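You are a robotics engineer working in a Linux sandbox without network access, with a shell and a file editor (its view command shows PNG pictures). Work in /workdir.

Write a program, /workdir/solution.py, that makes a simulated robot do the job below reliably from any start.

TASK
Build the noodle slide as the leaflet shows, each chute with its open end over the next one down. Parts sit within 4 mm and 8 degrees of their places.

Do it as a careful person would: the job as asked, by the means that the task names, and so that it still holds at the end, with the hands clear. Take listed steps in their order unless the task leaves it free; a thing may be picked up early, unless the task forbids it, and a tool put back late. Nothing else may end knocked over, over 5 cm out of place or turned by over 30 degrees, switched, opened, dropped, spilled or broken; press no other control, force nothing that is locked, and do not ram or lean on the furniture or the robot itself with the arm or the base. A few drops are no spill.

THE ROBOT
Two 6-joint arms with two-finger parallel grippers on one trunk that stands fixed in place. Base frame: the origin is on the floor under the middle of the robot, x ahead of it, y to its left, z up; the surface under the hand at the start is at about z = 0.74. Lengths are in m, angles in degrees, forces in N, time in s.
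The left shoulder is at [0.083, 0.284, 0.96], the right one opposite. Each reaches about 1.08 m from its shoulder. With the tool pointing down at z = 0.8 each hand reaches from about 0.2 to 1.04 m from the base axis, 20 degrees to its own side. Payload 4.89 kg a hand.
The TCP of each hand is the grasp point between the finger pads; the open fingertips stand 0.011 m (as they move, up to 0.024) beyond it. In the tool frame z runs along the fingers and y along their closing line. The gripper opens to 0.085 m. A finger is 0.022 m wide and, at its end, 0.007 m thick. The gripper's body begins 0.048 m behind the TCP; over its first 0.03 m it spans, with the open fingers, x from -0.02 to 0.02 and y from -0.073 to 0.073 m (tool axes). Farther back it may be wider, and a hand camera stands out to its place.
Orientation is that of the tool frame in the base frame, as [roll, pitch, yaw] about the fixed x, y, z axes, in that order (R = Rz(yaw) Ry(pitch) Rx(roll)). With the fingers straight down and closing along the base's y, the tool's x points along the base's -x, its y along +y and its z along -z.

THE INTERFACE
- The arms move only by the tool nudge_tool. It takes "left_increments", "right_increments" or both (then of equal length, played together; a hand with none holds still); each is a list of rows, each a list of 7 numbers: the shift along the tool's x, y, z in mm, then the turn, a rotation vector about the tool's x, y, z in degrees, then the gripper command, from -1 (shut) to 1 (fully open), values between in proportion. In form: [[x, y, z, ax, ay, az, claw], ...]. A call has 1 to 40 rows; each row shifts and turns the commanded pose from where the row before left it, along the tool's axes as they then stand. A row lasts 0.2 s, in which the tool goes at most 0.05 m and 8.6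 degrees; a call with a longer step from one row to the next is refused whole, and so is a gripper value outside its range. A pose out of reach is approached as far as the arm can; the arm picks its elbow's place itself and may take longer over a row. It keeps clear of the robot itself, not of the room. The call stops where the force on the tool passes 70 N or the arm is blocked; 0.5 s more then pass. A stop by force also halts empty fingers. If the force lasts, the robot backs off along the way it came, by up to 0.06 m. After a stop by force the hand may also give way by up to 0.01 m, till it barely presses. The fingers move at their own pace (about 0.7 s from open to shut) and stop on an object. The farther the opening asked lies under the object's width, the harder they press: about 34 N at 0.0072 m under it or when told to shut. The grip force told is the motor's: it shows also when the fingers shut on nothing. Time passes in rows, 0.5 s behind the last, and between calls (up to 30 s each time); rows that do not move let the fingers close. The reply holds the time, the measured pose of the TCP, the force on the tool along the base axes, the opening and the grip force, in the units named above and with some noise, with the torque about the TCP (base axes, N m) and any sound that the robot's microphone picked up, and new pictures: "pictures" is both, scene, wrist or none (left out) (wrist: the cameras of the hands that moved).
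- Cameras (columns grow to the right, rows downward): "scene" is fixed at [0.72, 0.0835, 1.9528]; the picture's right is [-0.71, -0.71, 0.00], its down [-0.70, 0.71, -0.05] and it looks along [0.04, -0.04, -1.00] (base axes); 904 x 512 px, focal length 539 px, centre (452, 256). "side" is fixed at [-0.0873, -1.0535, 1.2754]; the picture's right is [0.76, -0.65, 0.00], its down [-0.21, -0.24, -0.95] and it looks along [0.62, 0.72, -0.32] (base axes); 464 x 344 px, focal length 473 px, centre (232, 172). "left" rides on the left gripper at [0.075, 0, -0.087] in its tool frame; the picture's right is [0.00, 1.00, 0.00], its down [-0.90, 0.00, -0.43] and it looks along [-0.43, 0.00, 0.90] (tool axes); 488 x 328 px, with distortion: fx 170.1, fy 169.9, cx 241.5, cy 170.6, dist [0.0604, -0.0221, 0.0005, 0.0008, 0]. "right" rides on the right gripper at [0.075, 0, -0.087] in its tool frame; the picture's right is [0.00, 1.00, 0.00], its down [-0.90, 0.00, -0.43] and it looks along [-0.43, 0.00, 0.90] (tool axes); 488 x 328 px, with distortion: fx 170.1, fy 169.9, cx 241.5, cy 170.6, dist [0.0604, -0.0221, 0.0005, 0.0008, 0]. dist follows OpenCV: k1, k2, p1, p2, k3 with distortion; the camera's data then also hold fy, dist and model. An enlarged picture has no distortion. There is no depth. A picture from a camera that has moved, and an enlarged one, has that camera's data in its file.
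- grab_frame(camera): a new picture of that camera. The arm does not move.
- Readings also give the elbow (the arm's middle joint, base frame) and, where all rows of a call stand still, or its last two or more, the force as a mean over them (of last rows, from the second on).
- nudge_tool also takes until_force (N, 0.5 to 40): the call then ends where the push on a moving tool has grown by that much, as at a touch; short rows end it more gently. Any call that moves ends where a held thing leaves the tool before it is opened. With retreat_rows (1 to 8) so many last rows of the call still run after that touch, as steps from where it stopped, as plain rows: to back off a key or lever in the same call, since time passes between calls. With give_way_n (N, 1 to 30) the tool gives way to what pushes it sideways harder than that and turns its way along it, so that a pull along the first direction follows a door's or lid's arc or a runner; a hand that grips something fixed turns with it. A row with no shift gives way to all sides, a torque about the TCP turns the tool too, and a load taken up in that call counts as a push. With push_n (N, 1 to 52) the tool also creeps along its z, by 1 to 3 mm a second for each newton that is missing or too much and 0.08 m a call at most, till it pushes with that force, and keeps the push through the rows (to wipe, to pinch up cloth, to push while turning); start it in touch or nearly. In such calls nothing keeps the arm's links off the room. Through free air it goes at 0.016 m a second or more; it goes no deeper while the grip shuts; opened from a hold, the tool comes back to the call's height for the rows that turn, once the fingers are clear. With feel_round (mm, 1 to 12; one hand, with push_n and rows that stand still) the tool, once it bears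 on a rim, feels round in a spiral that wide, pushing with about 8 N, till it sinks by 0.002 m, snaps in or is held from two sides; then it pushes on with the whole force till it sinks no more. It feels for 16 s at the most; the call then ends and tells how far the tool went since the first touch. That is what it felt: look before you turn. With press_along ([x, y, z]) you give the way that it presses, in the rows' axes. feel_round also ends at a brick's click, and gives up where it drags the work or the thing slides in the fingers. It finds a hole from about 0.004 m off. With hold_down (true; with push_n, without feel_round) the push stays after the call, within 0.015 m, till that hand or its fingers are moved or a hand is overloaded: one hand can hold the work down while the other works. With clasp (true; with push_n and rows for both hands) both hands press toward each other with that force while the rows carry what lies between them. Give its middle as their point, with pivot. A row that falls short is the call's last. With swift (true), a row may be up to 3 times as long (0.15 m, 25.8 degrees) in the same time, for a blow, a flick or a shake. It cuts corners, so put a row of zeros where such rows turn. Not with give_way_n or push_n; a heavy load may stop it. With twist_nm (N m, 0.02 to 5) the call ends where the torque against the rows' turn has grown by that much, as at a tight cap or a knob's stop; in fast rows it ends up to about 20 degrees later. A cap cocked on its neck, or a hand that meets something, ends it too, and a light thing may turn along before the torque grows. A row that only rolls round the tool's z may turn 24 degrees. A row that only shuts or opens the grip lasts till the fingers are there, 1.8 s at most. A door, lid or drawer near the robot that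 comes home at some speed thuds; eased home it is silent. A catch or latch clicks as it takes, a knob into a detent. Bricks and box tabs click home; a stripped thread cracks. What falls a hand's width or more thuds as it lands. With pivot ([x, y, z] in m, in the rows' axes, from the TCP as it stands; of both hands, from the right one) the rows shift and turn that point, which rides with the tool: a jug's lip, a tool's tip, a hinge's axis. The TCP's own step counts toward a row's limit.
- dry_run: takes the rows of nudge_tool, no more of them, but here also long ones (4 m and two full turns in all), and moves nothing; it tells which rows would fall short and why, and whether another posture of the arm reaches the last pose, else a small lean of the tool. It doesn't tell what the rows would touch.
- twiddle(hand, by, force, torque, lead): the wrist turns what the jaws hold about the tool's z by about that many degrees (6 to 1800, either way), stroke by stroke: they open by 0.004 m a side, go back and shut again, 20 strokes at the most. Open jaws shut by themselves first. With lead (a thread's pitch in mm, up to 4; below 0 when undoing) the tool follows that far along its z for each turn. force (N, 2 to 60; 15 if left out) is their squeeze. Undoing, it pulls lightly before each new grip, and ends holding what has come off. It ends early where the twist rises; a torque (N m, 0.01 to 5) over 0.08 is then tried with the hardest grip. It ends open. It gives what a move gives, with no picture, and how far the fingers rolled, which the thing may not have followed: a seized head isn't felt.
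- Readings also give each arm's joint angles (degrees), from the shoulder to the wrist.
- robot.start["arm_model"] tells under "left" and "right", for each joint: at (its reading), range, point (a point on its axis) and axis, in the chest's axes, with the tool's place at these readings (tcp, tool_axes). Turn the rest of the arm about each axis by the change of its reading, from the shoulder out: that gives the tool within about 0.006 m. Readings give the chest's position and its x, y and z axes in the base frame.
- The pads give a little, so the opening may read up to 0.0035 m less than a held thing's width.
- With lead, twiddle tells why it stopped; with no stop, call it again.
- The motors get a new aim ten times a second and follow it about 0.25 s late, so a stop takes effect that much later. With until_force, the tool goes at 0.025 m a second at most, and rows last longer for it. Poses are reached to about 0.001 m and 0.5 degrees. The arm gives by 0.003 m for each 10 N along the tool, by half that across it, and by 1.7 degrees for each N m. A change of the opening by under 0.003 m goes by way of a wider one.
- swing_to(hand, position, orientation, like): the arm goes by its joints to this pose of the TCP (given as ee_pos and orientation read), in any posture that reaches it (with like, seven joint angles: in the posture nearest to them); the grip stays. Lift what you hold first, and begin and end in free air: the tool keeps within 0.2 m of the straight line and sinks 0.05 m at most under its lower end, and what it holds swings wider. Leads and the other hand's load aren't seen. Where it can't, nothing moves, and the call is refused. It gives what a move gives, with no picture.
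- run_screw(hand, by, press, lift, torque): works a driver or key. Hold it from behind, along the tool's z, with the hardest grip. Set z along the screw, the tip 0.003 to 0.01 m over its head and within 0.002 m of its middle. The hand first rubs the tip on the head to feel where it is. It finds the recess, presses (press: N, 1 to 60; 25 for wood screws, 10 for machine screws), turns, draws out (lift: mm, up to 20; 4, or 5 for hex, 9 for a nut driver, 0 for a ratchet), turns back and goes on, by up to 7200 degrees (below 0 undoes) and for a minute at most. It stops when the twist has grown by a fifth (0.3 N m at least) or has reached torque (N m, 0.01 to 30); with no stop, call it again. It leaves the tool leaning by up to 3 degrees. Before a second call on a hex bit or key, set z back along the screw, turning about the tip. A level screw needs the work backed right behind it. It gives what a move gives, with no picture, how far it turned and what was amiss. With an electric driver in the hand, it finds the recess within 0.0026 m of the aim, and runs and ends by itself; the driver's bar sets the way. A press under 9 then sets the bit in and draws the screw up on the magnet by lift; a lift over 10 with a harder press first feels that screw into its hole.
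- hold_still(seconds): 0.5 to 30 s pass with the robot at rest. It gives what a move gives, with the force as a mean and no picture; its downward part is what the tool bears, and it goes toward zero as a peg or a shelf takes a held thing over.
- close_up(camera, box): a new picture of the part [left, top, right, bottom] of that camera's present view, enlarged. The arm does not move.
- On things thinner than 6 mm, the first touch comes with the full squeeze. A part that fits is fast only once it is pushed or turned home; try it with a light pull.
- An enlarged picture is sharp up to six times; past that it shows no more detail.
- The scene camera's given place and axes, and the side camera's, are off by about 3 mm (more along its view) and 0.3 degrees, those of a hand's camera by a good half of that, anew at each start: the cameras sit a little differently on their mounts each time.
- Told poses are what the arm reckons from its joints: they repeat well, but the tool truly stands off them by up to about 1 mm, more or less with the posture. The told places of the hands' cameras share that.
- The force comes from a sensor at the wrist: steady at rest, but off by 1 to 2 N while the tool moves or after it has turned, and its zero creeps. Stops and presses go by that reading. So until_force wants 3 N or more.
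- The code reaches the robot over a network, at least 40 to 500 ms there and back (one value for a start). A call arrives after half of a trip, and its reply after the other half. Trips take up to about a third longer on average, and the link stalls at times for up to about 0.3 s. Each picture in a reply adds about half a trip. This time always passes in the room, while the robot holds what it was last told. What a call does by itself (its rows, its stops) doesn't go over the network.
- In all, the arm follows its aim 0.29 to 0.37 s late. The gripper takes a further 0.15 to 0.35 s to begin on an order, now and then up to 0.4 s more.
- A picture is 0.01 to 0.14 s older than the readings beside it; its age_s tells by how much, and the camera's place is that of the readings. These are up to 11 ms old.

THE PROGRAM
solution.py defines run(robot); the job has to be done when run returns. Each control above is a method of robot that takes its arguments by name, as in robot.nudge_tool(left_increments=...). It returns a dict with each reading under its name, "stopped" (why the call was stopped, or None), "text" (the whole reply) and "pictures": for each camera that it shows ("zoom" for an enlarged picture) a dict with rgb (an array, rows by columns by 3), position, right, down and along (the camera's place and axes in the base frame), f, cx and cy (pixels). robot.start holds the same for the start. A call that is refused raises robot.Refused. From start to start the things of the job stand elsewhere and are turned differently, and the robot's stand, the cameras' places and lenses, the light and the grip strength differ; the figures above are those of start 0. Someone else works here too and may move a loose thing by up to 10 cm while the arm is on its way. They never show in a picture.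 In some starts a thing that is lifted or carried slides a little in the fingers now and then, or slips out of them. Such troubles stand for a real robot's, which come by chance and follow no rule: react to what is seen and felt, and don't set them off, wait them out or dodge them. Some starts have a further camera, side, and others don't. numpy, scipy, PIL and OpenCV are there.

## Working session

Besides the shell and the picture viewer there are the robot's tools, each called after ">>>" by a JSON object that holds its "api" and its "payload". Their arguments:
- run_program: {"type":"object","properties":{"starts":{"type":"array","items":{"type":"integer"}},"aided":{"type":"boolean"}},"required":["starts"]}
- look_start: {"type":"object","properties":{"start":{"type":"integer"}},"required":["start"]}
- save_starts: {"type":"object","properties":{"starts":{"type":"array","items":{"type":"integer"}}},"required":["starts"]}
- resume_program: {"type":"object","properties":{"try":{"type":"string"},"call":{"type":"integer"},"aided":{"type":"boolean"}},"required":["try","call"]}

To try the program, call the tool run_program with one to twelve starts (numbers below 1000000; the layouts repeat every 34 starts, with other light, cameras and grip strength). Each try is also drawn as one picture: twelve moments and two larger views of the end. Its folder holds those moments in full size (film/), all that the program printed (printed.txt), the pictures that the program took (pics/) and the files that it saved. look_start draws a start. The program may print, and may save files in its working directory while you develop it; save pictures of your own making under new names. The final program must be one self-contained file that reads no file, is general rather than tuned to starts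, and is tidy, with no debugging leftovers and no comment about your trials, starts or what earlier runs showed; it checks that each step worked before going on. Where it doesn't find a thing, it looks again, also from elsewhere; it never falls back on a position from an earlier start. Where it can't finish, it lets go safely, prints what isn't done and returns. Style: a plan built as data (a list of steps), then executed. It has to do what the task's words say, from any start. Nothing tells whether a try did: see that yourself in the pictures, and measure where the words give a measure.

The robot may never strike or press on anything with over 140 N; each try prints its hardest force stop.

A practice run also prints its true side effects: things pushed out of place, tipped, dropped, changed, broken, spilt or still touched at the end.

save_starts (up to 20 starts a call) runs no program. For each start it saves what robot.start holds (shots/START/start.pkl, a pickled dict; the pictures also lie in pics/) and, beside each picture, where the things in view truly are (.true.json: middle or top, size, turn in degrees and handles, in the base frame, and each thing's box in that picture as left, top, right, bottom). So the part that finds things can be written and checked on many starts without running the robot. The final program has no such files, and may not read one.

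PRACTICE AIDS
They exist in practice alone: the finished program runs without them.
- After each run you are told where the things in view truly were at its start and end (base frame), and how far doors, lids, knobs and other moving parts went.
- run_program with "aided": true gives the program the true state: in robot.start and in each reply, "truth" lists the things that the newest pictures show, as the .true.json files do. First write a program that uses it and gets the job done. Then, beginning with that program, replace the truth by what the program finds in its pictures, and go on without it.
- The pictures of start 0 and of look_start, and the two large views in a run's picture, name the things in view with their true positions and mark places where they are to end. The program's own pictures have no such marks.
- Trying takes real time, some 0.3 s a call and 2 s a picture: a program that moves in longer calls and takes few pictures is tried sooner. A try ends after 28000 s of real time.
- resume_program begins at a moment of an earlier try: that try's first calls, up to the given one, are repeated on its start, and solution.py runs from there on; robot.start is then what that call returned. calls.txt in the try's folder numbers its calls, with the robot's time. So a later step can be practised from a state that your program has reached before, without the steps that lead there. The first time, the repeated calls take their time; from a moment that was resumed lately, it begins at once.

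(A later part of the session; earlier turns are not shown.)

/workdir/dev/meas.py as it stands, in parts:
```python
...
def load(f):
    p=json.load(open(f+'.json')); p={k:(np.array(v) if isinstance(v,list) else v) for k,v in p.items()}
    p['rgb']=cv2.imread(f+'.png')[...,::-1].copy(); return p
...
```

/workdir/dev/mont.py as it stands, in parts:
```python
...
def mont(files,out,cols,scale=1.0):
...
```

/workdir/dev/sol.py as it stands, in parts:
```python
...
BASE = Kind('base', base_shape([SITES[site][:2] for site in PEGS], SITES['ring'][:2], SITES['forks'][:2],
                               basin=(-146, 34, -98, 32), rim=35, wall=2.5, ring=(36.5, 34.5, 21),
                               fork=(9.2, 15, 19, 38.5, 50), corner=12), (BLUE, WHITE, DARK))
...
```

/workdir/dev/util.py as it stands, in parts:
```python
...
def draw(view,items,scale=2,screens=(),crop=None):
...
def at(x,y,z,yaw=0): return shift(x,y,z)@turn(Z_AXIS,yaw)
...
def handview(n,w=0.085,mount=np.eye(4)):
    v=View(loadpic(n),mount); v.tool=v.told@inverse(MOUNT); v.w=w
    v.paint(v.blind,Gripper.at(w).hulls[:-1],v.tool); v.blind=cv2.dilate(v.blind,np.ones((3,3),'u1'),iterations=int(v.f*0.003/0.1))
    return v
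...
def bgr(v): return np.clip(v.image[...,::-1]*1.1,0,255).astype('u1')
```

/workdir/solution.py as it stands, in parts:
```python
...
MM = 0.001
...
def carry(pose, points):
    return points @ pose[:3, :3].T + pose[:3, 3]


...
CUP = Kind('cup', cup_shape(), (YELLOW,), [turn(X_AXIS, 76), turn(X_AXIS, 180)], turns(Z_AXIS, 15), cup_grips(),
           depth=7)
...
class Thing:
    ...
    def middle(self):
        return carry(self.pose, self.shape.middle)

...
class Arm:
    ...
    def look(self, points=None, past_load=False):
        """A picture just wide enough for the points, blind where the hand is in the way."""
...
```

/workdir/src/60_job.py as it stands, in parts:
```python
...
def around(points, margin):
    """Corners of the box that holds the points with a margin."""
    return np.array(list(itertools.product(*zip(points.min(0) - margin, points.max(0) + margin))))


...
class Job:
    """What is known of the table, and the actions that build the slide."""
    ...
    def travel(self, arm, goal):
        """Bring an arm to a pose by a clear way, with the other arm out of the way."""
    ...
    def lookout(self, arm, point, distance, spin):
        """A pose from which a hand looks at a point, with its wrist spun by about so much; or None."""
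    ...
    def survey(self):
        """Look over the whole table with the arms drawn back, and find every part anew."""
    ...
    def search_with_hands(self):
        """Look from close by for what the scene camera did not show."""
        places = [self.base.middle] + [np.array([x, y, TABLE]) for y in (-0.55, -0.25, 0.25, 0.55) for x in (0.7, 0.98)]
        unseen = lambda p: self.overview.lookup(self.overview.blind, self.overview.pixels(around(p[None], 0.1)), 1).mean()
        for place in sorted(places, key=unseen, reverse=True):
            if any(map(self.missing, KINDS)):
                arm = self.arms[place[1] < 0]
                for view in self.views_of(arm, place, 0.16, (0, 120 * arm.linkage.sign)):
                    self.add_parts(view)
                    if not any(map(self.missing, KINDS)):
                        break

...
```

```bash
cd /workdir; sed -i 's/np.float64(\([0-9.]*\))/\1/g' runs/010*/printed.txt; head -110 runs/010*/printed.txt | cut -c1-230
```

```text
  23    54 mounts [-1.4 -0.3 -3.5 | -0.1 -0.3 0.1] [-1.1 -1.1 -0.5 | -0.0 0.1 -0.2] [-1.1 -2.3 -4.1 | -0.0 0.1 -0.4] [array([0.92, 0.99, 1.11]), array([0.91, 0.99, 1.12])]
  23    54 survey 8s base (878.4 -61.7 738.1 y-89.1 t0.0) leaflet (1020.9 -37.8 744.9 y1.5 t1.1) missing [] built 0 odd []
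  23    54   choose 0.1s ('right', 'water wheel', '(905.3 -436.0 776.9 y90.9 t0.1)', 'w48 c0.0 slant 0', False)
  25    65   inspect 1 [0.71, 0.57] (904.2 -440.1 766.5 y90.2 t0.0) ERR [-0.8 -0.1 -2.5] y-179.8 t0.0/11
  25    65   choose 0.0s ('right', 'water wheel', '(904.2 -440.1 766.5 y90.2 t0.0)', 'w48 c0.0 slant 0', False)
  32    78   took w48.0 [-0.1 0.0 -0.4 | 0.0 0.3 0.2]
  34    84   seat [0.53] base (878.2 -62.2 737.8 y-89.0 t0.0) [-12.0 -33.0 41.5 | 0.0 0.0 0.0]
  35    84   hold [0.76, 0.55] False w47.6 [-0.1 0.0 -0.2 | -0.0 0.3 0.3] loose [4.4 -1.1 -6.6 | 0.3 3.6 0.6] ERR [-1.2 -0.2 -1.8] y-179.3 t0.2/11
  40    96    stopped: stopped in row 26 (right hand): the force on the tool changed by as much as was asked; the commanded pose now lies on the row's line, as far along as the tool got
  40    96   lower short 0.8 off [0.3 -0.2 0.8 | 0.0 0.1 0.3] F [0.0, -0.4, 0.3]
  44   101 BUILT 2 water wheel forks [0.76] [0.4 -0.2 0.1 | 0.1 -0.0 0.2] ERR [ 0.   0.2 -2.7] y0.2 t0.0/11
  44   101   choose 0.0s ('left', 'cup', '(924.5 303.2 756.1 y-2.2 t0.3)', 'w6 c0.0 slant 8', False)
  47   115   inspect 1 [0.68, 0.68] (928.2 306.5 747.9 y-1.5 t0.2) 
  47   115   choose 0.0s ('left', 'cup', '(928.2 306.5 747.9 y-1.5 t0.2)', 'w6 c0.0 slant 8', False)
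  54   126   took w5.2 [0.4 0.0 0.4 | -0.1 0.3 -0.1]
  56   133   seat [0.64] base (879.3 -62.2 739.3 y-89.4 t0.0) [-91.6 -33.0 16.0 | 0.0 0.0 0.0]
  57   133   hold [0.38, 0.64] False w5.2 [1.0 1.4 0.8 | 3.8 -0.4 0.2] loose [1.0 1.4 0.8 | 3.8 -0.4 0.2] 
  62   142   lower short 1.4 off [-0.1 -0.5 1.4 | -0.0 0.0 0.0] F [-0.4, 0.3, 1.0]
  66   147 BUILT 2 cup ring [0.63] [-0.0 -0.5 3.0 | 0.1 -1.0 0.7] 
  66   147   choose 0.1s ('left', 'long post', '(712.4 174.4 754.8 y12.8 t0.0)', 'w26 c0.0 slant 15', False)
  68   150   inspect 1 [0.28, 0.73] (715.0 176.6 745.7 y12.6 t0.1) ERR [1.  0.6 1.7] y-0.4 t0.1/0
  68   150   choose 0.0s ('left', 'long post', '(715.0 176.6 745.7 y12.6 t0.1)', 'w26 c0.0 slant 15', False)
  75   162   took w25.6 [0.1 0.0 0.4 | -0.3 -0.3 -0.0]
  78   168   seat [0.59] base (878.6 -62.2 740.3 y-89.4 t0.0) [-132.4 81.1 14.0 | 0.0 -0.0 -0.0]
  79   168   hold [0.79, 0.81] False w25.6 [-0.6 0.3 0.6 | -0.1 0.1 0.3] loose [-0.9 0.3 0.9 | -0.1 0.3 0.6] ERR [0.8 0.9 0.3] y-0.7 t0.3/0
  84   177   lower short 0.3 off [0.1 0.1 0.3 | 0.5 -0.1 0.2] F [-2.5, 1.2, 2.4]
  88   183 BUILT 3 long post first peg [0.67] [-0.4 0.0 -0.1 | 0.0 0.1 0.6] ERR [0.3 0.1 0.2] y-0.8 t0.0/0
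  88   183   choose 0.1s ('left', 'long post', '(1019.9 230.8 754.8 y-3.0 t0.1)', 'w26 c0.0 slant 30', False)
  90   186   inspect 1 [0.31, 0.71] (1025.5 232.2 740.8 y-7.5 t0.1) ERR [-0.5  1.1  0.8] y-0.5 t0.1/0
  90   186   choose 0.0s ('left', 'long post', '(1025.5 232.2 740.8 y-7.5 t0.1)', 'w26 c0.0 slant 30', False)
  97   198   took w25.6 [0.5 -0.0 0.1 | -0.1 0.0 -0.3]
 100   204   seat [0.63] base (878.2 -61.3 739.7 y-89.5 t0.0) [-40.0 81.1 14.0 | 0.0 -0.0 0.0]
 101   204   hold [0.78, 0.78] False w25.6 [0.1 0.3 -0.1 | 0.0 0.4 -0.4] loose [0.0 0.3 -0.0 | -0.1 0.6 -0.5] ERR [-0.3  0.9 -0.1] y-1.1 t0.3/0
 106   214   lower short 1.1 off [-0.1 -0.1 1.1 | -0.1 -0.4 -0.2] F [-0.3, -0.3, 3.8]
 110   219 BUILT 3 long post second peg [0.75] [0.1 0.1 0.2 | -0.2 0.2 0.4] ERR [-0.1  0.4 -0.3] y-1.1 t0.0/0
 110   219   choose 0.1s ('right', 'long post', '(672.3 104.7 754.9 y-24.3 t0.0)', 'w26 c0.0 slant 15', False)
 113   235   inspect 1 [0.21, 0.65] (672.6 104.8 739.0 y-24.8 t0.1) ERR [-0.4 -0.2 -1. ] y1.2 t0.1/0
 113   235   choose 0.0s ('right', 'long post', '(672.6 104.8 739.0 y-24.8 t0.1)', 'w26 c0.0 slant 15', False)
 120   247   took w25.6 [-0.0 -0.0 0.6 | -0.0 0.2 0.3]
 123   253   seat [0.65] base (877.1 -62.2 738.8 y-89.1 t0.0) [65.7 80.9 14.0 | 0.0 0.0 0.0]
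 124   253   hold [0.76, 0.76] False w25.6 [-0.2 -0.1 0.9 | -0.3 0.5 -0.2] loose [-0.4 -0.1 1.0 | -0.4 0.6 -0.6] ERR [-0.8 -0.2 -1.5] y1.2 t0.4/0
 129   263   lower short -0.6 off [0.4 0.1 -0.6 | -0.0 -0.3 -0.2] F [-0.2, 0.2, -0.3]
 133   268 BUILT 3 long post third peg [0.73] [0.7 -0.2 -0.4 | -0.1 -0.1 -0.2] ERR [-1.   0.4 -1.2] y0.6 t0.0/0
 133   268   choose 0.1s ('right', 'long post', '(734.7 243.9 754.8 y3.1 t0.1)', 'w26 c0.0 slant 15', False)
 135   273   inspect 1 [0.23, 0.62] (736.5 245.2 743.0 y4.5 t0.0) ERR [-0.5 -0.8 -1. ] y0.5 t0.0/0
 135   273   choose 0.0s ('right', 'long post', '(736.5 245.2 743.0 y4.5 t0.0)', 'w26 c0.0 slant 15', False)
 142   285   took w26.0 [0.5 0.0 0.3 | -0.1 0.1 -0.0]
 145   293   seat [0.45] base (877.6 -62.0 739.1 y-88.5 t0.0) [126.0 30.7 14.0 | 0.0 0.0 -0.0]
 146   293   hold [0.79, 0.8] False w26.0 [0.1 0.3 0.4 | 0.3 0.4 -0.3] loose [0.0 0.3 0.5 | 0.5 0.5 0.3] ERR [-0.  -0.2 -2.1] y-0.2 t0.4/0
 151   302   lower short -0.9 off [0.2 0.6 -0.9 | -0.0 -0.1 -0.3] F [-0.5, 0.7, 1.2]
 155   307 BUILT 3 long post fourth peg [0.74] [-0.3 -1.1 -0.8 | 0.4 0.0 0.3] ERR [-0.3 -0.1 -1. ] y-0.1 t0.0/0
 155   307   choose 0.1s ('right', 'short post', '(686.2 16.5 755.1 y17.8 t0.0)', 'w26 c0.0 slant 0', False)
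 157   312   inspect 1 [0.15, 0.66] (684.9 15.1 741.8 y25.7 t0.0) ERR [-2.1 -0.9  1.8] y0.7 t0.0/0
 157   312   choose 0.0s ('right', 'short post', '(684.9 15.1 741.8 y25.7 t0.0)', 'w26 c0.0 slant 0', False)
 164   324   took w25.6 [0.2 0.0 0.4 | 0.1 0.1 -0.4]
 167   329   seat [0.63] base (877.7 -61.5 738.8 y-88.9 t0.0) [77.6 -32.3 14.0 | 0.0 0.0 -0.0]
 168   329   hold [0.79, 0.8] False w25.6 [-0.1 0.1 -0.0 | 0.2 0.3 -0.6] loose [-0.1 0.1 -0.1 | 0.2 0.4 -0.7] ERR [-1.4 -0.6 -0.9] y1.1 t0.4/0
 173   339   lower short -0.0 off [0.1 0.1 -0.0 | 0.4 0.1 -0.0] F [-1.1, -0.5, 3.0]
 177   344 BUILT 3 short post fifth peg [0.7] [0.2 -0.3 0.7 | -0.1 -0.0 -0.1] ERR [-1.1 -0.7 -1.2] y-0.0 t0.0/0
 177   344   choose 0.0s ('left', 'long post', '(796.1 470.4 754.7 y24.0 t0.2)', 'w26 c0.0 slant 30', False)
 180   356   inspect 1 [0.12, 0.72] (800.0 475.5 740.4 y22.6 t0.1) ERR [-0.   0.4  0.4] y-0.4 t0.1/0
 180   356   choose 0.0s ('left', 'long post', '(800.0 475.5 740.4 y22.6 t0.1)', 'w26 c0.0 slant 30', False)
 187   367   took w26.0 [0.7 0.0 0.5 | 0.3 -0.3 0.3]
 190   374   seat [0.5, 0.71] base (878.8 -62.0 739.8 y-89.3 t0.0) [-132.0 81.0 86.0 | 0.0 -0.0 0.6]
 191   374   hold [0.72, 0.79] False w25.6 [0.2 -0.4 0.4 | -4.5 -0.1 -7.9] loose [0.2 -0.4 0.4 | -4.5 -0.1 -7.9] ERR [0.1 0.4 0.4] y-2.4 t0.4/1
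 196   383   lower short 1.1 off [-0.5 0.2 1.1 | -0.0 0.2 -0.1] F [-0.4, 0.0, 2.9]
 200   388 BUILT 4 long post first peg [0.72] [0.7 -0.1 -0.1 | -0.2 0.1 1.6] ERR [ 0.3  1.  -0.3] y-0.7 t0.0/0
 200   388   choose 0.0s ('left', 'long post', '(878.5 188.2 754.8 y14.1 t0.0)', 'w26 c0.0 slant 30', False)
 202   392   inspect 1 [0.38, 0.73] (881.9 189.4 744.4 y16.0 t0.2) ERR [-0.1  0.3  0.4] y0.0 t0.2/0
 202   392   choose 0.0s ('left', 'long post', '(881.9 189.4 744.4 y16.0 t0.2)', 'w26 c0.0 slant 30', False)
 209   403   took w25.6 [0.3 0.0 -0.3 | 0.3 -0.4 0.3]
 212   409   seat [0.62, 0.71] base (877.8 -61.7 740.3 y-89.5 t0.0) [-40.8 81.0 86.0 | 0.0 -0.0 1.0]
 213   409   hold [0.77, 0.78] False w25.6 [-0.6 0.4 0.0 | 0.4 -0.0 1.0] loose [-1.0 0.5 0.5 | 0.6 0.3 1.3] ERR [-0.5  1.   1. ] y-1.1 t0.3/0
 218   419   lower short 0.7 off [0.3 -0.6 0.7 | 0.1 0.1 -0.0] F [0.1, 0.6, 2.6]
 222   424 BUILT 4 long post second peg [0.66] [-0.1 0.1 0.1 | -0.2 0.2 1.4] ERR [-0.5  1.7  0.2] y-1.1 t0.0/0
 222   424   choose 0.0s ('left', 'short post', '(977.9 464.6 755.0 y-13.8 t0.1)', 'w26 c0.0 slant 30', False)
 224   431   inspect 1 [0.3, 0.76] (983.0 467.6 741.7 y-37.5 t0.0) ERR [-2.  -0.4  1.7] y0.5 t0.0/0
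 224   431   choose 0.0s ('left', 'short post', '(983.0 467.6 741.7 y-37.5 t0.0)', 'w26 c0.4 slant 30', False)
 231   443   took w25.6 [0.5 0.0 0.4 | 0.0 -0.5 -0.1]
 234   449   seat [0.64, 0.72] base (876.9 -61.5 740.8 y-89.9 t0.0) [-132.5 80.8 158.0 | 0.0 -0.0 2.6]
 235   449   hold [0.59, 0.58] False w25.6 [-0.1 0.3 0.6 | 0.1 -0.2 0.0] loose [-0.4 0.3 0.9 | 0.2 0.1 0.2] ERR [-0.5  0.4  1.2] y-0.7 t0.3/0
 240   459   lower short 0.3 off [0.1 -0.1 0.3 | 0.4 0.1 0.3] F [-0.4, 0.2, 3.1]
 244   464 BUILT 4 short post first peg [0.72] [-0.4 -0.5 0.2 | -0.5 0.0 2.6] ERR [-0.5  0.1  0.8] y-0.3 t0.0/0
 244   464   choose 0.0s ('right', 'short post', '(745.1 359.2 754.9 y-13.0 t0.1)', 'w26 c0.0 slant 45', False)
 248   483   inspect 1 [0.26, 0.7] (747.8 361.5 742.9 y-12.4 t0.1) ERR [-0.2 -0.5 -1.1] y0.6 t0.1/0
 248   483   choose 0.0s ('right', 'short post', '(747.8 361.5 742.9 y-12.4 t0.1)', 'w26 c0.4 slant 45', False)
 255   495   took w25.6 [0.1 0.0 0.3 | -0.0 0.3 0.3]
 258   504   seat [0.87, 0.62] base (875.1 -61.0 740.8 y-89.1 t0.0) [66.1 80.9 86.0 | 0.0 -0.0 0.1]
 259   504   hold [0.61, 0.61] False w25.6 [0.3 0.1 -0.1 | 0.3 0.6 0.2] loose [0.4 0.2 -0.3 | 0.8 0.9 0.7] ERR [-0.2 -1.1 -1.9] y1.0 t0.8/0
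 264   513   lower short -1.0 off [-0.5 -0.1 -1.0 | 0.0 -0.2 -0.2] F [-1.1, -0.2, 0.5]
 268   518 BUILT 4 short post third peg [0.7] [1.1 0.8 -1.6 | -0.2 -0.0 0.1] ERR [-2.8  0.1  0.7] y0.0 t0.0/0
 268   518   choose 0.0s ('right', 'chute', '(674.1 -457.0 754.2 y167.5 t0.2)', 'w40 c0.0 slant 0', False)
 270   524   inspect 1 [0.57, 0.85] (671.6 -460.3 743.1 y167.4 t0.0) ERR [-1.5 -0.1 -1.8] y0.4 t0.0/0
 270   524   choose 0.0s ('right', 'chute', '(671.6 -460.3 743.1 y167.4 t0.0)', 'w40 c0.0 slant 0', False)
 277   535   took w40.0 [0.5 0.0 0.6 | -0.3 0.1 0.3]
 280   541   seat [0.56, 0.64] base (874.7 -61.7 741.3 y-89.3 t0.1) [75.5 -29.5 50.0 | 0.1 -0.0 -0.3]
 281   541   hold [0.62, 0.64] False w39.6 [0.1 0.1 2.1 | -0.4 2.6 -0.4] loose [-0.6 -0.1 3.3 | -0.5 4.2 -0.3] ERR [-0.8  1.3 -1.6] y0.5 t2.9/3
 286   551   lower short -1.0 off [0.7 -0.4 -1.0 | 0.0 0.3 -0.2] F [-0.6, -0.9, -0.1]
 290   557 SETBACK the chute does not sit on the fifth peg [0.8] (846.6 -138.7 789.2 y90.9 t0.7)
Trying again: the chute does not sit on the fifth peg
Traceback (most recent call last):
  File "solution.py", line 1649, in run
    try: _run(_Robot(robot))
         ~~~~^^^^^^^^^^^^^^^
  File "solution.py", line 1584, in run
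    job.survey()
    ~~~~~~~~~~^^
  File "solution.py", line 1628, in g
    _S['q'] = []; t = _time.process_time(); r = f(self, *a, **k); after(self, r, _time.process_time() - t, *a); return r
                                                ~^^^^^^^^^^^^^^^
```

View /workdir/runs/010_start0/film.png

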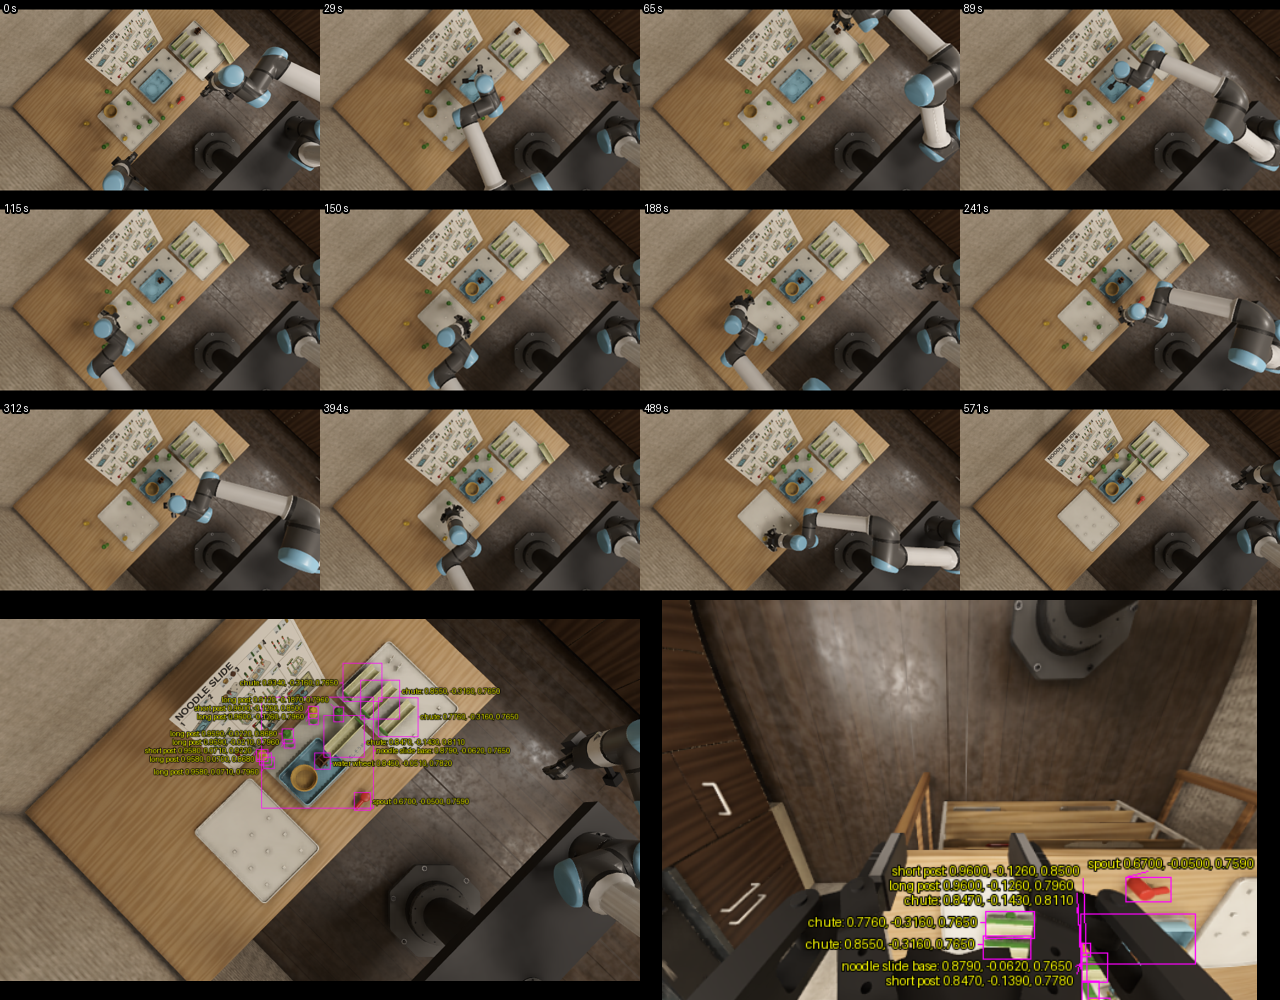

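```bash
cd /workdir; cat dev/shapefit.py dev/data.py dev/mont.py dev/truth.py; head -60 runs/010*/calls.txt | cut -c1-160; ls runs/010*/pics/*.png | wc -l
```

```text
from util import *
def shapefit(kinds,groups,sig=2.0,rounds=(8,5,3,2,2),slack=0.4,verbose=True):
    """kinds: {name:(make,params)}; groups: list of (name,pose,[views],loose,camera key)"""
    names=[(k,n) for k in kinds for n in kinds[k][1]]; x=np.array([kinds[k][1][n] for k,n in names],float); x0=x.copy()
    def build(k,x): return kinds[k][0](**{n:v for (kk,n),v in zip(names,x) if kk==k})
    cams=sorted({g[4] for g in groups}); M={c:np.zeros(6) for c in cams}
    S={k:build(k,x) for k in kinds}
    poses=[g[1] for g in groups]; acc=[np.zeros(6) for g in groups]
    nv=sum(len(g[2]) for g in groups); a=len(x); b=a+6*len(groups); c=b+6*len(cams); n=c+2*nv
    for ri,reach in enumerate(rounds):
        S={k:build(k,x) for k in kinds}; rows=[];errs=[];ws=[]
        Sd=[build(names[i][0],x+0.002*np.eye(len(x))[i]) for i in range(len(x))]; vi=0
        for gi,g in enumerate(groups):
            for v in g[2]:
                P=poses[gi]; v.mount=from_twist(M[g[4]]); o=Outline(S[g[0]],P,v,most=600); px=v.pixels(carry(P,o.points)); vi+=1
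                if not len(px): continue
                off,st,_=find_edges(v,o,reach); J=np.zeros((len(px),n),'f4')
                for i,D in enumerate(Sd):
                    if names[i][0]!=g[0] or D.edges.shape!=S[g[0]].edges.shape or reach>8: continue
                    E=D.edges[o.edge]; q=E[:,0]+o.share[:,None]*(E[:,1]-E[:,0])
                    J[:,i]=((v.pixels(carry(P,q))-px)*o.normals).sum(1)/0.002
                for k in range(6):
                    t=np.zeros(6);t[k]=1e-5; Q=shift(*P[:3,3])@from_twist(t)@shift(*-P[:3,3])@P
                    J[:,a+6*gi+k]=((v.pixels(carry(Q,o.points))-px)*o.normals).sum(1)/1e-5
                    v.mount=from_twist(M[g[4]]+t)
                    J[:,b+6*cams.index(g[4])+k]=((v.pixels(carry(P,o.points))-px)*o.normals).sum(1)/1e-5
                    v.mount=from_twist(M[g[4]])
                J[:,c+2*vi-2:c+2*vi]=o.normals*v.f/200
                rows.append(J);errs.append(off);ws.append(st)
        J=np.concatenate(rows).astype(float);e=np.concatenate(errs);w0=np.concatenate(ws)
        pr=np.r_[np.full(len(x),sig),np.concatenate([g[3] for g in groups]),np.tile(spread(2,0.2),len(cams)),np.full(2*nv,slack*0.2)]**-2.0
        d=np.zeros(n); cur=np.r_[x-x0,np.concatenate(acc),np.concatenate([M[k] for k in cams]),np.zeros(2*nv)]
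        for it in range(6):
            w=w0/(1+((e-J@d)/max(reach/2.5,0.7))**2)**2/4
            H=J.T@(J*w[:,None])+np.diag(pr); d=np.linalg.solve(H,J.T@(e*w)-pr*cur)
        x+=d[:a]
        for gi in range(len(groups)):
            P=poses[gi]; t=d[a+6*gi:a+6*gi+6]; acc[gi]+=t; poses[gi]=shift(*P[:3,3])@from_twist(t)@shift(*-P[:3,3])@P
        for i,k in enumerate(cams): M[k]=M[k]+d[b+6*i:b+6*i+6]
    sl=d[c:].reshape(-1,2); k=0
    for g in groups:
        for v in g[2]: v.centre=v.centre+sl[k]*v.f/200; v.mount=from_twist(M[g[4]]); k+=1
    sd=np.sqrt(np.diag(np.linalg.inv(H)))
    for kk in kinds: print(kk,' '.join('%s=%.2f(%.2f)'%(n[1],b,c) for n,b,c in zip(names,x,sd) if n[0]==kk))
    if verbose:
        for g,P in zip(groups,poses): print('   ',g[0],g[4],desc(P),'|',desc(g[1]))
        for k in cams: print(k,np.round(M[k]*[1000,1000,1000,57,57,57],2))
        print('slack rms mm at 200',np.sqrt((sl**2).mean()))
    S={k:build(k,x) for k in kinds}
    return [(v,S[g[0]],P) for g,P in zip(groups,poses) for v in g[2]],M
V=lambda n: View(loadpic(n))
from shapefit import *
import pickle
pegs=[(-132,81),(-40,81),(65,81),(125,31),(77,-33)]
def mkbase(**k):
    return base_shape([(k[f'x{i}'],k[f'y{i}']) for i in range(5)],(k['rx'],k['ry']),(k['wx'],k['wy']),basin=(k['b0'],k['b1'],k['b2'],k['b3']),rim=k['rim'],wall=k['wall'],floor=k['floor'],ring=(k['r0'],k['r1'],k['r2']),fork=tuple(k[f'f{i}'] for i in range(5)),corner=k['corner'])
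par={**{f'x{i}':p[0] for i,p in enumerate(pegs)},**{f'y{i}':p[1] for i,p in enumerate(pegs)},**dict(rx=-92,ry=-33,wx=-12,wy=-33,b0=-146,b1=34,b2=-98,b3=32,rim=35,wall=2.5,floor=16,r0=36.5,r1=34.5,r2=21,f0=9.2,f1=15,f2=19,f3=38,f4=50,corner=12)}
def dataset(s):
    d=f'runs/008_start{s}'; J=json.load(open(d+'/log.json')); fs=sorted(glob.glob(d+'/pics/*zoom.png'))[9:]
    G={}
    for (side,name,P),f in zip(J['log'],fs): G.setdefault((side,name,tuple(P)),[]).append(f[:-4])
    return G,J['truth']
OFF={'long post':(0,0,.042),'short post':(0,0,.024),'chute':(-.004,0,.0205),'spout':(.016,0,.019),'water wheel':(0,0,0),'noodle slide base':(0,0,.025)}
def truepose(t): return at(*t['centre'],t['yaw'])@shift(*-np.array(OFF[t['name']]))
import sys, cv2, numpy as np
def mont(files,out,cols,scale=1.0):
    ims=[cv2.imread(f) if isinstance(f,str) else f for f in files]
    ims=[cv2.resize(i,None,fx=scale,fy=scale,interpolation=cv2.INTER_AREA if scale<1 else cv2.INTER_CUBIC) for i in ims]
    h=max(i.shape[0] for i in ims); w=max(i.shape[1] for i in ims)
    rows=(len(ims)+cols-1)//cols
    M=np.zeros((rows*h,cols*w,3),np.uint8)
    for k,i in enumerate(ims):
        if i.ndim==2: i=cv2.cvtColor(i,cv2.COLOR_GRAY2BGR)
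        M[k//cols*h:k//cols*h+i.shape[0],k%cols*w:k%cols*w+i.shape[1]]=i
    cv2.imwrite(out,M)
if __name__=='__main__':
    mont(sys.argv[4:],sys.argv[1],int(sys.argv[2]),float(sys.argv[3]))
import json,glob
def truth(s):
    T={}
    for f in glob.glob(f'/workdir/shots/{s}/pics/*.true.json'):
        for t in json.load(open(f))['things']:
            T[(t['name'],tuple(t['centre']))]=t
    return list(T.values())
1 3.7 s nudge_tool
2 8.4 s nudge_tool
3 8.5 s grab_frame
4 8.8 s close_up
5 9.0 s close_up
6 9.2 s close_up
7 9.4 s close_up
8 9.6 s close_up
9 9.8 s close_up
10 10.0 s close_up
11 19.5 s nudge_tool
12 19.6 s close_up
13 24.2 s nudge_tool
14 24.4 s close_up
15 29.0 s nudge_tool
16 29.1 s close_up
17 37.5 s nudge_tool
18 44.7 s nudge_tool
19 44.8 s close_up
20 49.4 s nudge_tool
21 49.5 s close_up
22 54.1 s nudge_tool
23 54.2 s close_up
24 64.7 s nudge_tool
25 64.8 s close_up
26 66.9 s nudge_tool
27 68.6 s nudge_tool
28 71.1 s nudge_tool
29 71.2 s close_up
30 73.1 s nudge_tool
31 75.4 s nudge_tool
32 77.9 s nudge_tool
33 83.8 s nudge_tool
34 83.9 s close_up
35 84.2 s close_up
36 85.9 s nudge_tool
37 87.4 s nudge_tool
38 88.8 s nudge_tool
39 90.2 s nudge_tool
40 96.0 s nudge_tool
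41 97.4 s nudge_tool
42 99.3 s nudge_tool
43 101.2 s nudge_tool
44 101.4 s close_up
45 109.1 s nudge_tool
46 115.0 s nudge_tool
47 115.2 s close_up
48 117.2 s nudge_tool
49 118.8 s nudge_tool
50 121.1 s nudge_tool
51 121.3 s close_up
52 123.3 s nudge_tool
53 124.8 s nudge_tool
54 126.5 s nudge_tool
55 132.7 s nudge_tool
56 132.9 s close_up
57 133.1 s close_up
58 135.4 s nudge_tool
59 136.9 s nudge_tool
60 138.2 s nudge_tool
96
```

```bash
cd /workdir; ls runs/010*/pics/*.png | xargs -n1 basename | head -30 | tr '\n' ' '; cat runs/010*/pics/014_zoom.json; cat > dev/t.py <<'E'
from util import *
ims=[]
for n in (14,16,19,23,25,27):
    try: v=handview(f'10/{n}')
    except Exception as e: print(n,e); continue
    ims.append(draw(v,[(BASE.shape,at(.8784,-.0617,.74,-89.1))],1))
mont(ims,'dev/o.png',3,0.6)
E
python3 dev/t.py
```

```text
000_left.png 000_right.png 000_scene.png 000_side.png 004_scene.png 005_zoom.png 006_zoom.png 007_zoom.png 008_zoom.png 009_zoom.png 010_zoom.png 011_zoom.png 014_zoom.png 016_zoom.png 019_zoom.png 024_zoom.png 026_zoom.png 029_zoom.png 032_zoom.png 037_zoom.png 044_zoom.png 045_zoom.png 057_zoom.png 062_zoom.png 067_zoom.png 073_zoom.png 074_zoom.png 084_zoom.png 087_zoom.png 091_zoom.png {"position": [0.7985, -0.1019, 0.9875], "right": [-0.9073, 0.3345, -0.2548], "down": [0.2249, 0.8981, 0.3779], "along": [0.3553, 0.2855, -0.8901], "f": 160.9, "cx": 241.1, "cy": 173.6, "age_s": 0.038}23 list index out of range
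25 list index out of range
27 list index out of rangexargs: basename: terminated by signal 13
```

```bash
cd /workdir; cat >> dev/util.py <<'E'
def rundir(r,s=None): return glob.glob(f'/workdir/runs/{int(r):03d}_start{"*" if s is None else s}')[0]
def zooms(d):
    calls=[int(l.split()[0]) for l in open(d+'/calls.txt') if 'close_up' in l]
    fs=sorted(glob.glob(d+'/pics/*_zoom.png'),key=lambda f:int(os.path.basename(f).split('_')[0]))
    return dict(zip(calls[::-1],[f[:-4] for f in fs][::-1]))
E
cat > dev/t.py <<'E'
from util import *
Z=zooms(rundir(10)); ims=[]
for n in (12,14,16,19,21,23):
    v=handview(Z[n]); ims.append(draw(v,[(BASE.shape,at(.8784,-.0617,.74,-89.1))],1.3))
mont(ims,'dev/o.png',3,1)
E
python3 dev/t.py
```

```text
(no output)
```

View /workdir/dev/o.png

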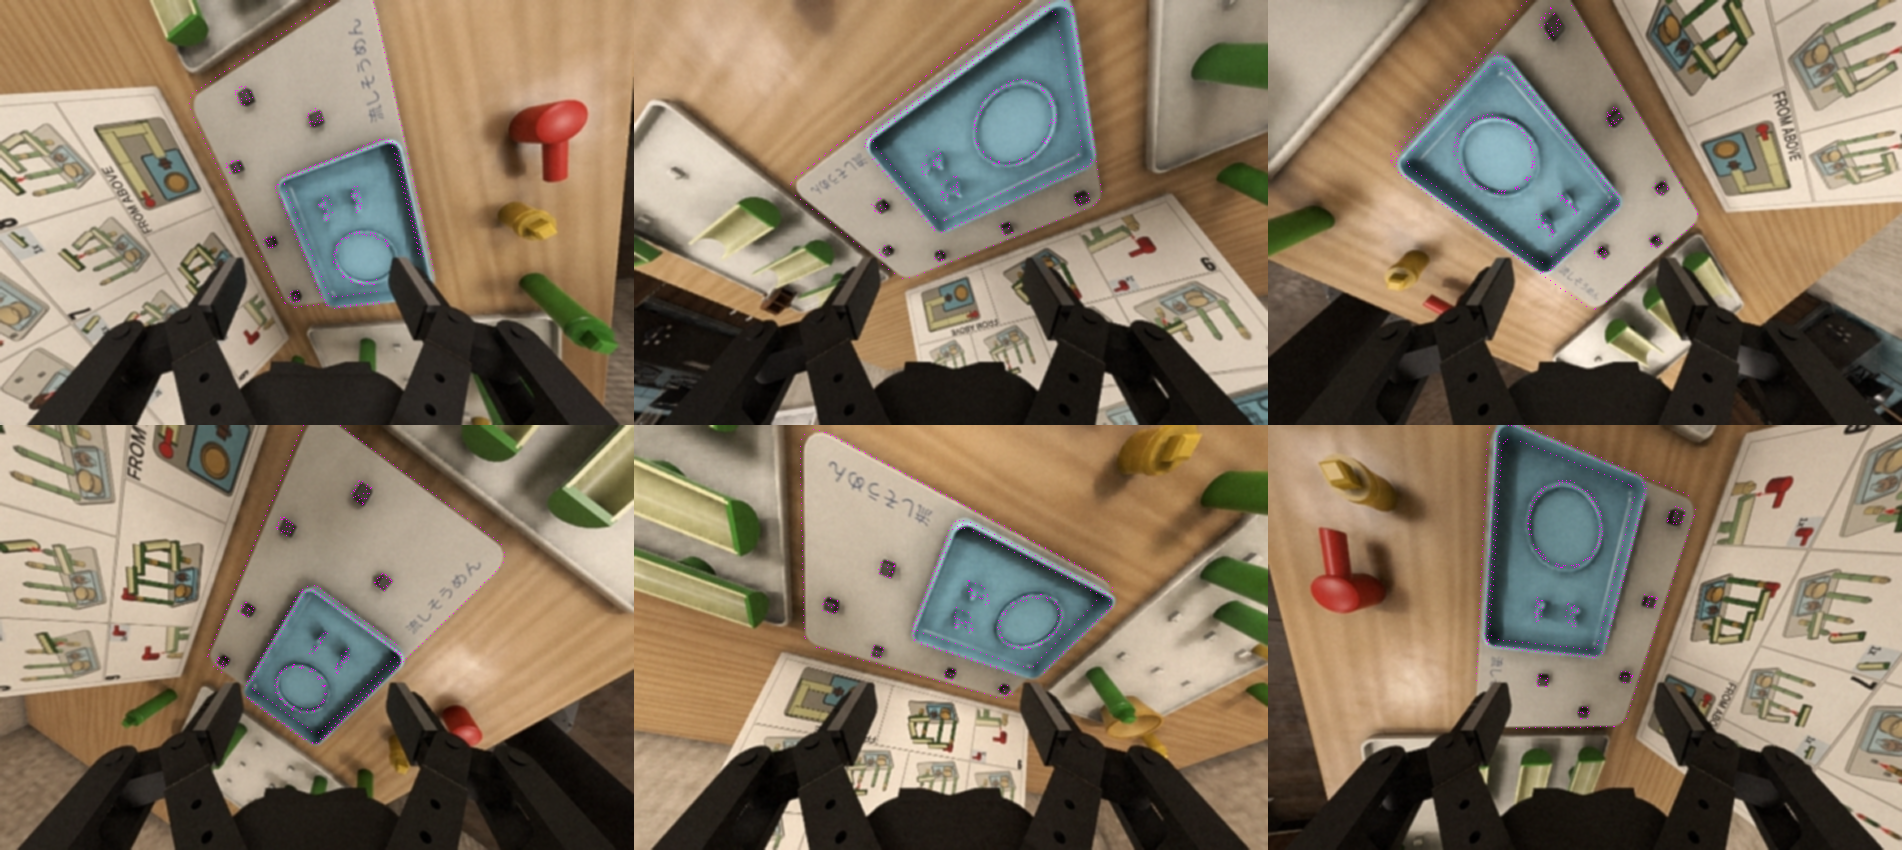

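```bash
cd /workdir; sed -i 's/arm = self.arms\[place\[1\] < 0\]/arm = self.arms[int(place[1] < 0)]/' src/60_job.py; cat src/*.py > solution.py; cat >> solution.py <<'E'
import pickle
def run(robot):
    job = Job(robot); job.calibrate = lambda: None; job.survey(); log = []
    def tiles(arm, name, pts, boxes):
        for b in boxes:
            v = arm.look(b); log.append((arm.side, name, v.told, v.f))
    cup = [p for p in job.loose if p.kind is CUP][0]
    B = job.base.pose
    boxes = [carry(B, around(np.array([[x, y, 15.]]) * MM, np.array([42, 52, 15]) * MM)) for x in (-115, -40, 40, 115) for y in (-55, 55)]
    for arm in job.arms:
        for spin, d in ((-130, .12), (-65, .16), (0, .10), (65, .16), (130, .12)):
            pose = job.lookout(arm, job.base.middle, d, spin)
            if pose is None: continue
            job.travel(arm, pose); tiles(arm, 'base', None, boxes)
        if (cup.middle[1] > 0) == (arm.side == 'left'):
            for spin, d in ((-130, .06), (-65, .1), (0, .05), (65, .1), (130, .06)):
                pose = job.lookout(arm, cup.middle, d, spin)
                if pose is None: continue
                job.travel(arm, pose); tiles(arm, 'cup', None, [around(cup.corners, 8 * MM)])
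    pickle.dump((log, B, cup.pose), open('log.pkl', 'wb'))
E
```

```text
(no output)
```

>>> {"api": "run_program", "payload": {"starts": [0,5], "aided": true}}

```text
start 0: the program ran to its end; ended at 108 s after 112 calls; force stops 0; side effects: none; picture: runs/011_start0/film.png
truly, at the start (base frame, m): noodle slide base middle [0.879, -0.062, 0.765], turned -89.0 degrees; short post middle [0.687, 0.016, 0.764], turned -65.0 degrees; chute middle [0.677, -0.461, 0.765], turned 167.0 degrees; long post middle [0.737, 0.246, 0.786], turned -176.0 degrees; chute middle [0.776, -0.316, 0.765], turned -90.0 degrees; long post middle [0.8, 0.475, 0.782], turned -157.0 degrees; short post middle [0.985, 0.468, 0.764], turned -38.0 degrees; chute middle [0.855, -0.316, 0.765], turned -90.0 degrees; long post middle [0.714, 0.176, 0.786], turned -77.0 degrees; long post middle [1.026, 0.231, 0.782], turned 83.0 degrees; chute middle [0.934, -0.316, 0.765], turned -90.0 degrees; long post middle [0.882, 0.189, 0.786], turned -74.0 degrees; long post middle [0.673, 0.105, 0.782], turned 154.0 degrees; short post middle [0.748, 0.362, 0.768], turned 77.0 degrees; spout middle [0.67, -0.05, 0.759], turned 94.0 degrees; water wheel middle [0.905, -0.44, 0.769], turned -90.0 degrees
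truly, at the end (base frame, m): noodle slide base middle [0.879, -0.062, 0.765], turned -89.0 degrees; short post middle [0.687, 0.016, 0.764], turned -65.0 degrees; chute middle [0.677, -0.461, 0.765], turned 167.0 degrees; long post middle [0.737, 0.246, 0.786], turned -176.0 degrees; chute middle [0.776, -0.316, 0.765], turned -90.0 degrees; long post middle [0.8, 0.475, 0.782], turned -157.0 degrees; short post middle [0.985, 0.468, 0.764], turned -38.0 degrees; chute middle [0.855, -0.316, 0.765], turned -90.0 degrees; long post middle [0.714, 0.176, 0.786], turned -77.0 degrees; long post middle [1.026, 0.231, 0.782], turned 83.0 degrees; chute middle [0.934, -0.316, 0.765], turned -90.0 degrees; long post middle [0.882, 0.189, 0.786], turned -74.0 degrees; long post middle [0.673, 0.105, 0.782], turned 154.0 degrees; short post middle [0.748, 0.362, 0.768], turned 77.0 degrees; spout middle [0.67, -0.05, 0.759], turned 94.0 degrees; water wheel middle [0.905, -0.44, 0.769], turned -90.0 degrees

start 5: the program ran to its end; ended at 111 s after 112 calls; force stops 0; side effects: none; picture: runs/011_start5/film.png
truly, at the start (base frame, m): noodle slide base middle [0.85, 0.05, 0.765], turned -88.0 degrees; short post middle [0.647, 0.205, 0.764], turned 35.0 degrees; chute middle [0.697, -0.216, 0.765], turned -90.0 degrees; long post middle [0.815, 0.373, 0.786], turned 13.0 degrees; chute middle [0.776, -0.216, 0.765], turned -90.0 degrees; long post middle [0.621, 0.37, 0.782], turned -101.0 degrees; short post middle [0.669, 0.047, 0.764], turned 113.0 degrees; chute middle [0.992, -0.32, 0.762], turned -91.0 degrees; long post middle [0.724, 0.396, 0.786], turned 112.0 degrees; long post middle [0.914, 0.295, 0.786], turned -146.0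 degrees; chute middle [1.03, -0.221, 0.762], turned 176.0 degrees; long post middle [0.685, 0.567, 0.782], turned 154.0 degrees; long post middle [0.697, 0.317, 0.786], turned 3.0 degrees; short post middle [0.996, 0.298, 0.764], turned -173.0 degrees; spout middle [0.799, -0.363, 0.763], turned -99.0 degrees; water wheel middle [0.905, -0.34, 0.769], turned -90.0 degrees
truly, at the end (base frame, m): noodle slide base middle [0.85, 0.05, 0.765], turned -88.0 degrees; short post middle [0.647, 0.205, 0.764], turned 35.0 degrees; chute middle [0.697, -0.216, 0.765], turned -90.0 degrees; long post middle [0.815, 0.373, 0.786], turned 13.0 degrees; chute middle [0.776, -0.216, 0.765], turned -90.0 degrees; long post middle [0.621, 0.37, 0.782], turned -101.0 degrees; short post middle [0.669, 0.047, 0.764], turned 113.0 degrees; chute middle [0.992, -0.32, 0.762], turned -91.0 degrees; long post middle [0.724, 0.396, 0.786], turned 112.0 degrees; long post middle [0.914, 0.295, 0.786], turned -146.0 degrees; chute middle [1.03, -0.221, 0.762], turned 176.0 degrees; long post middle [0.685, 0.567, 0.782], turned 154.0 degrees; long post middle [0.697, 0.317, 0.786], turned 3.0 degrees; short post middle [0.996, 0.298, 0.764], turned -173.0 degrees; spout middle [0.799, -0.363, 0.763], turned -99.0 degrees; water wheel middle [0.905, -0.34, 0.769], turned -90.0 degrees
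```

```bash
cd /workdir; cat > dev/d11.py <<'E'
from shapefit import *
import pickle
def data(s):
    d=rundir(11,s); log,B,C=pickle.load(open(d+'/log.pkl','rb')); fs=list(zooms(d).values())[::-1][-len(log):]
    return [(side,name,f) for (side,name,_,_),f in zip(log,fs)],B,C
E
cat > dev/t.py <<'E'
from d11 import *
L,B,C=data(5)
sel=[l for l in L if l[1]=='base' and l[0]=='left']
ims=[]
for k in (16,17,18,19,0,2,5,6,34):
    v=handview(sel[k][2]); ims.append(bgr(v)); print(v.f)
mont(ims,'dev/o.png',3,1.2)
E
python3 dev/t.py
```

```text
203.3
399.6
286.7
461.3
507.6
481.2
455.7
379.6
436.3
```

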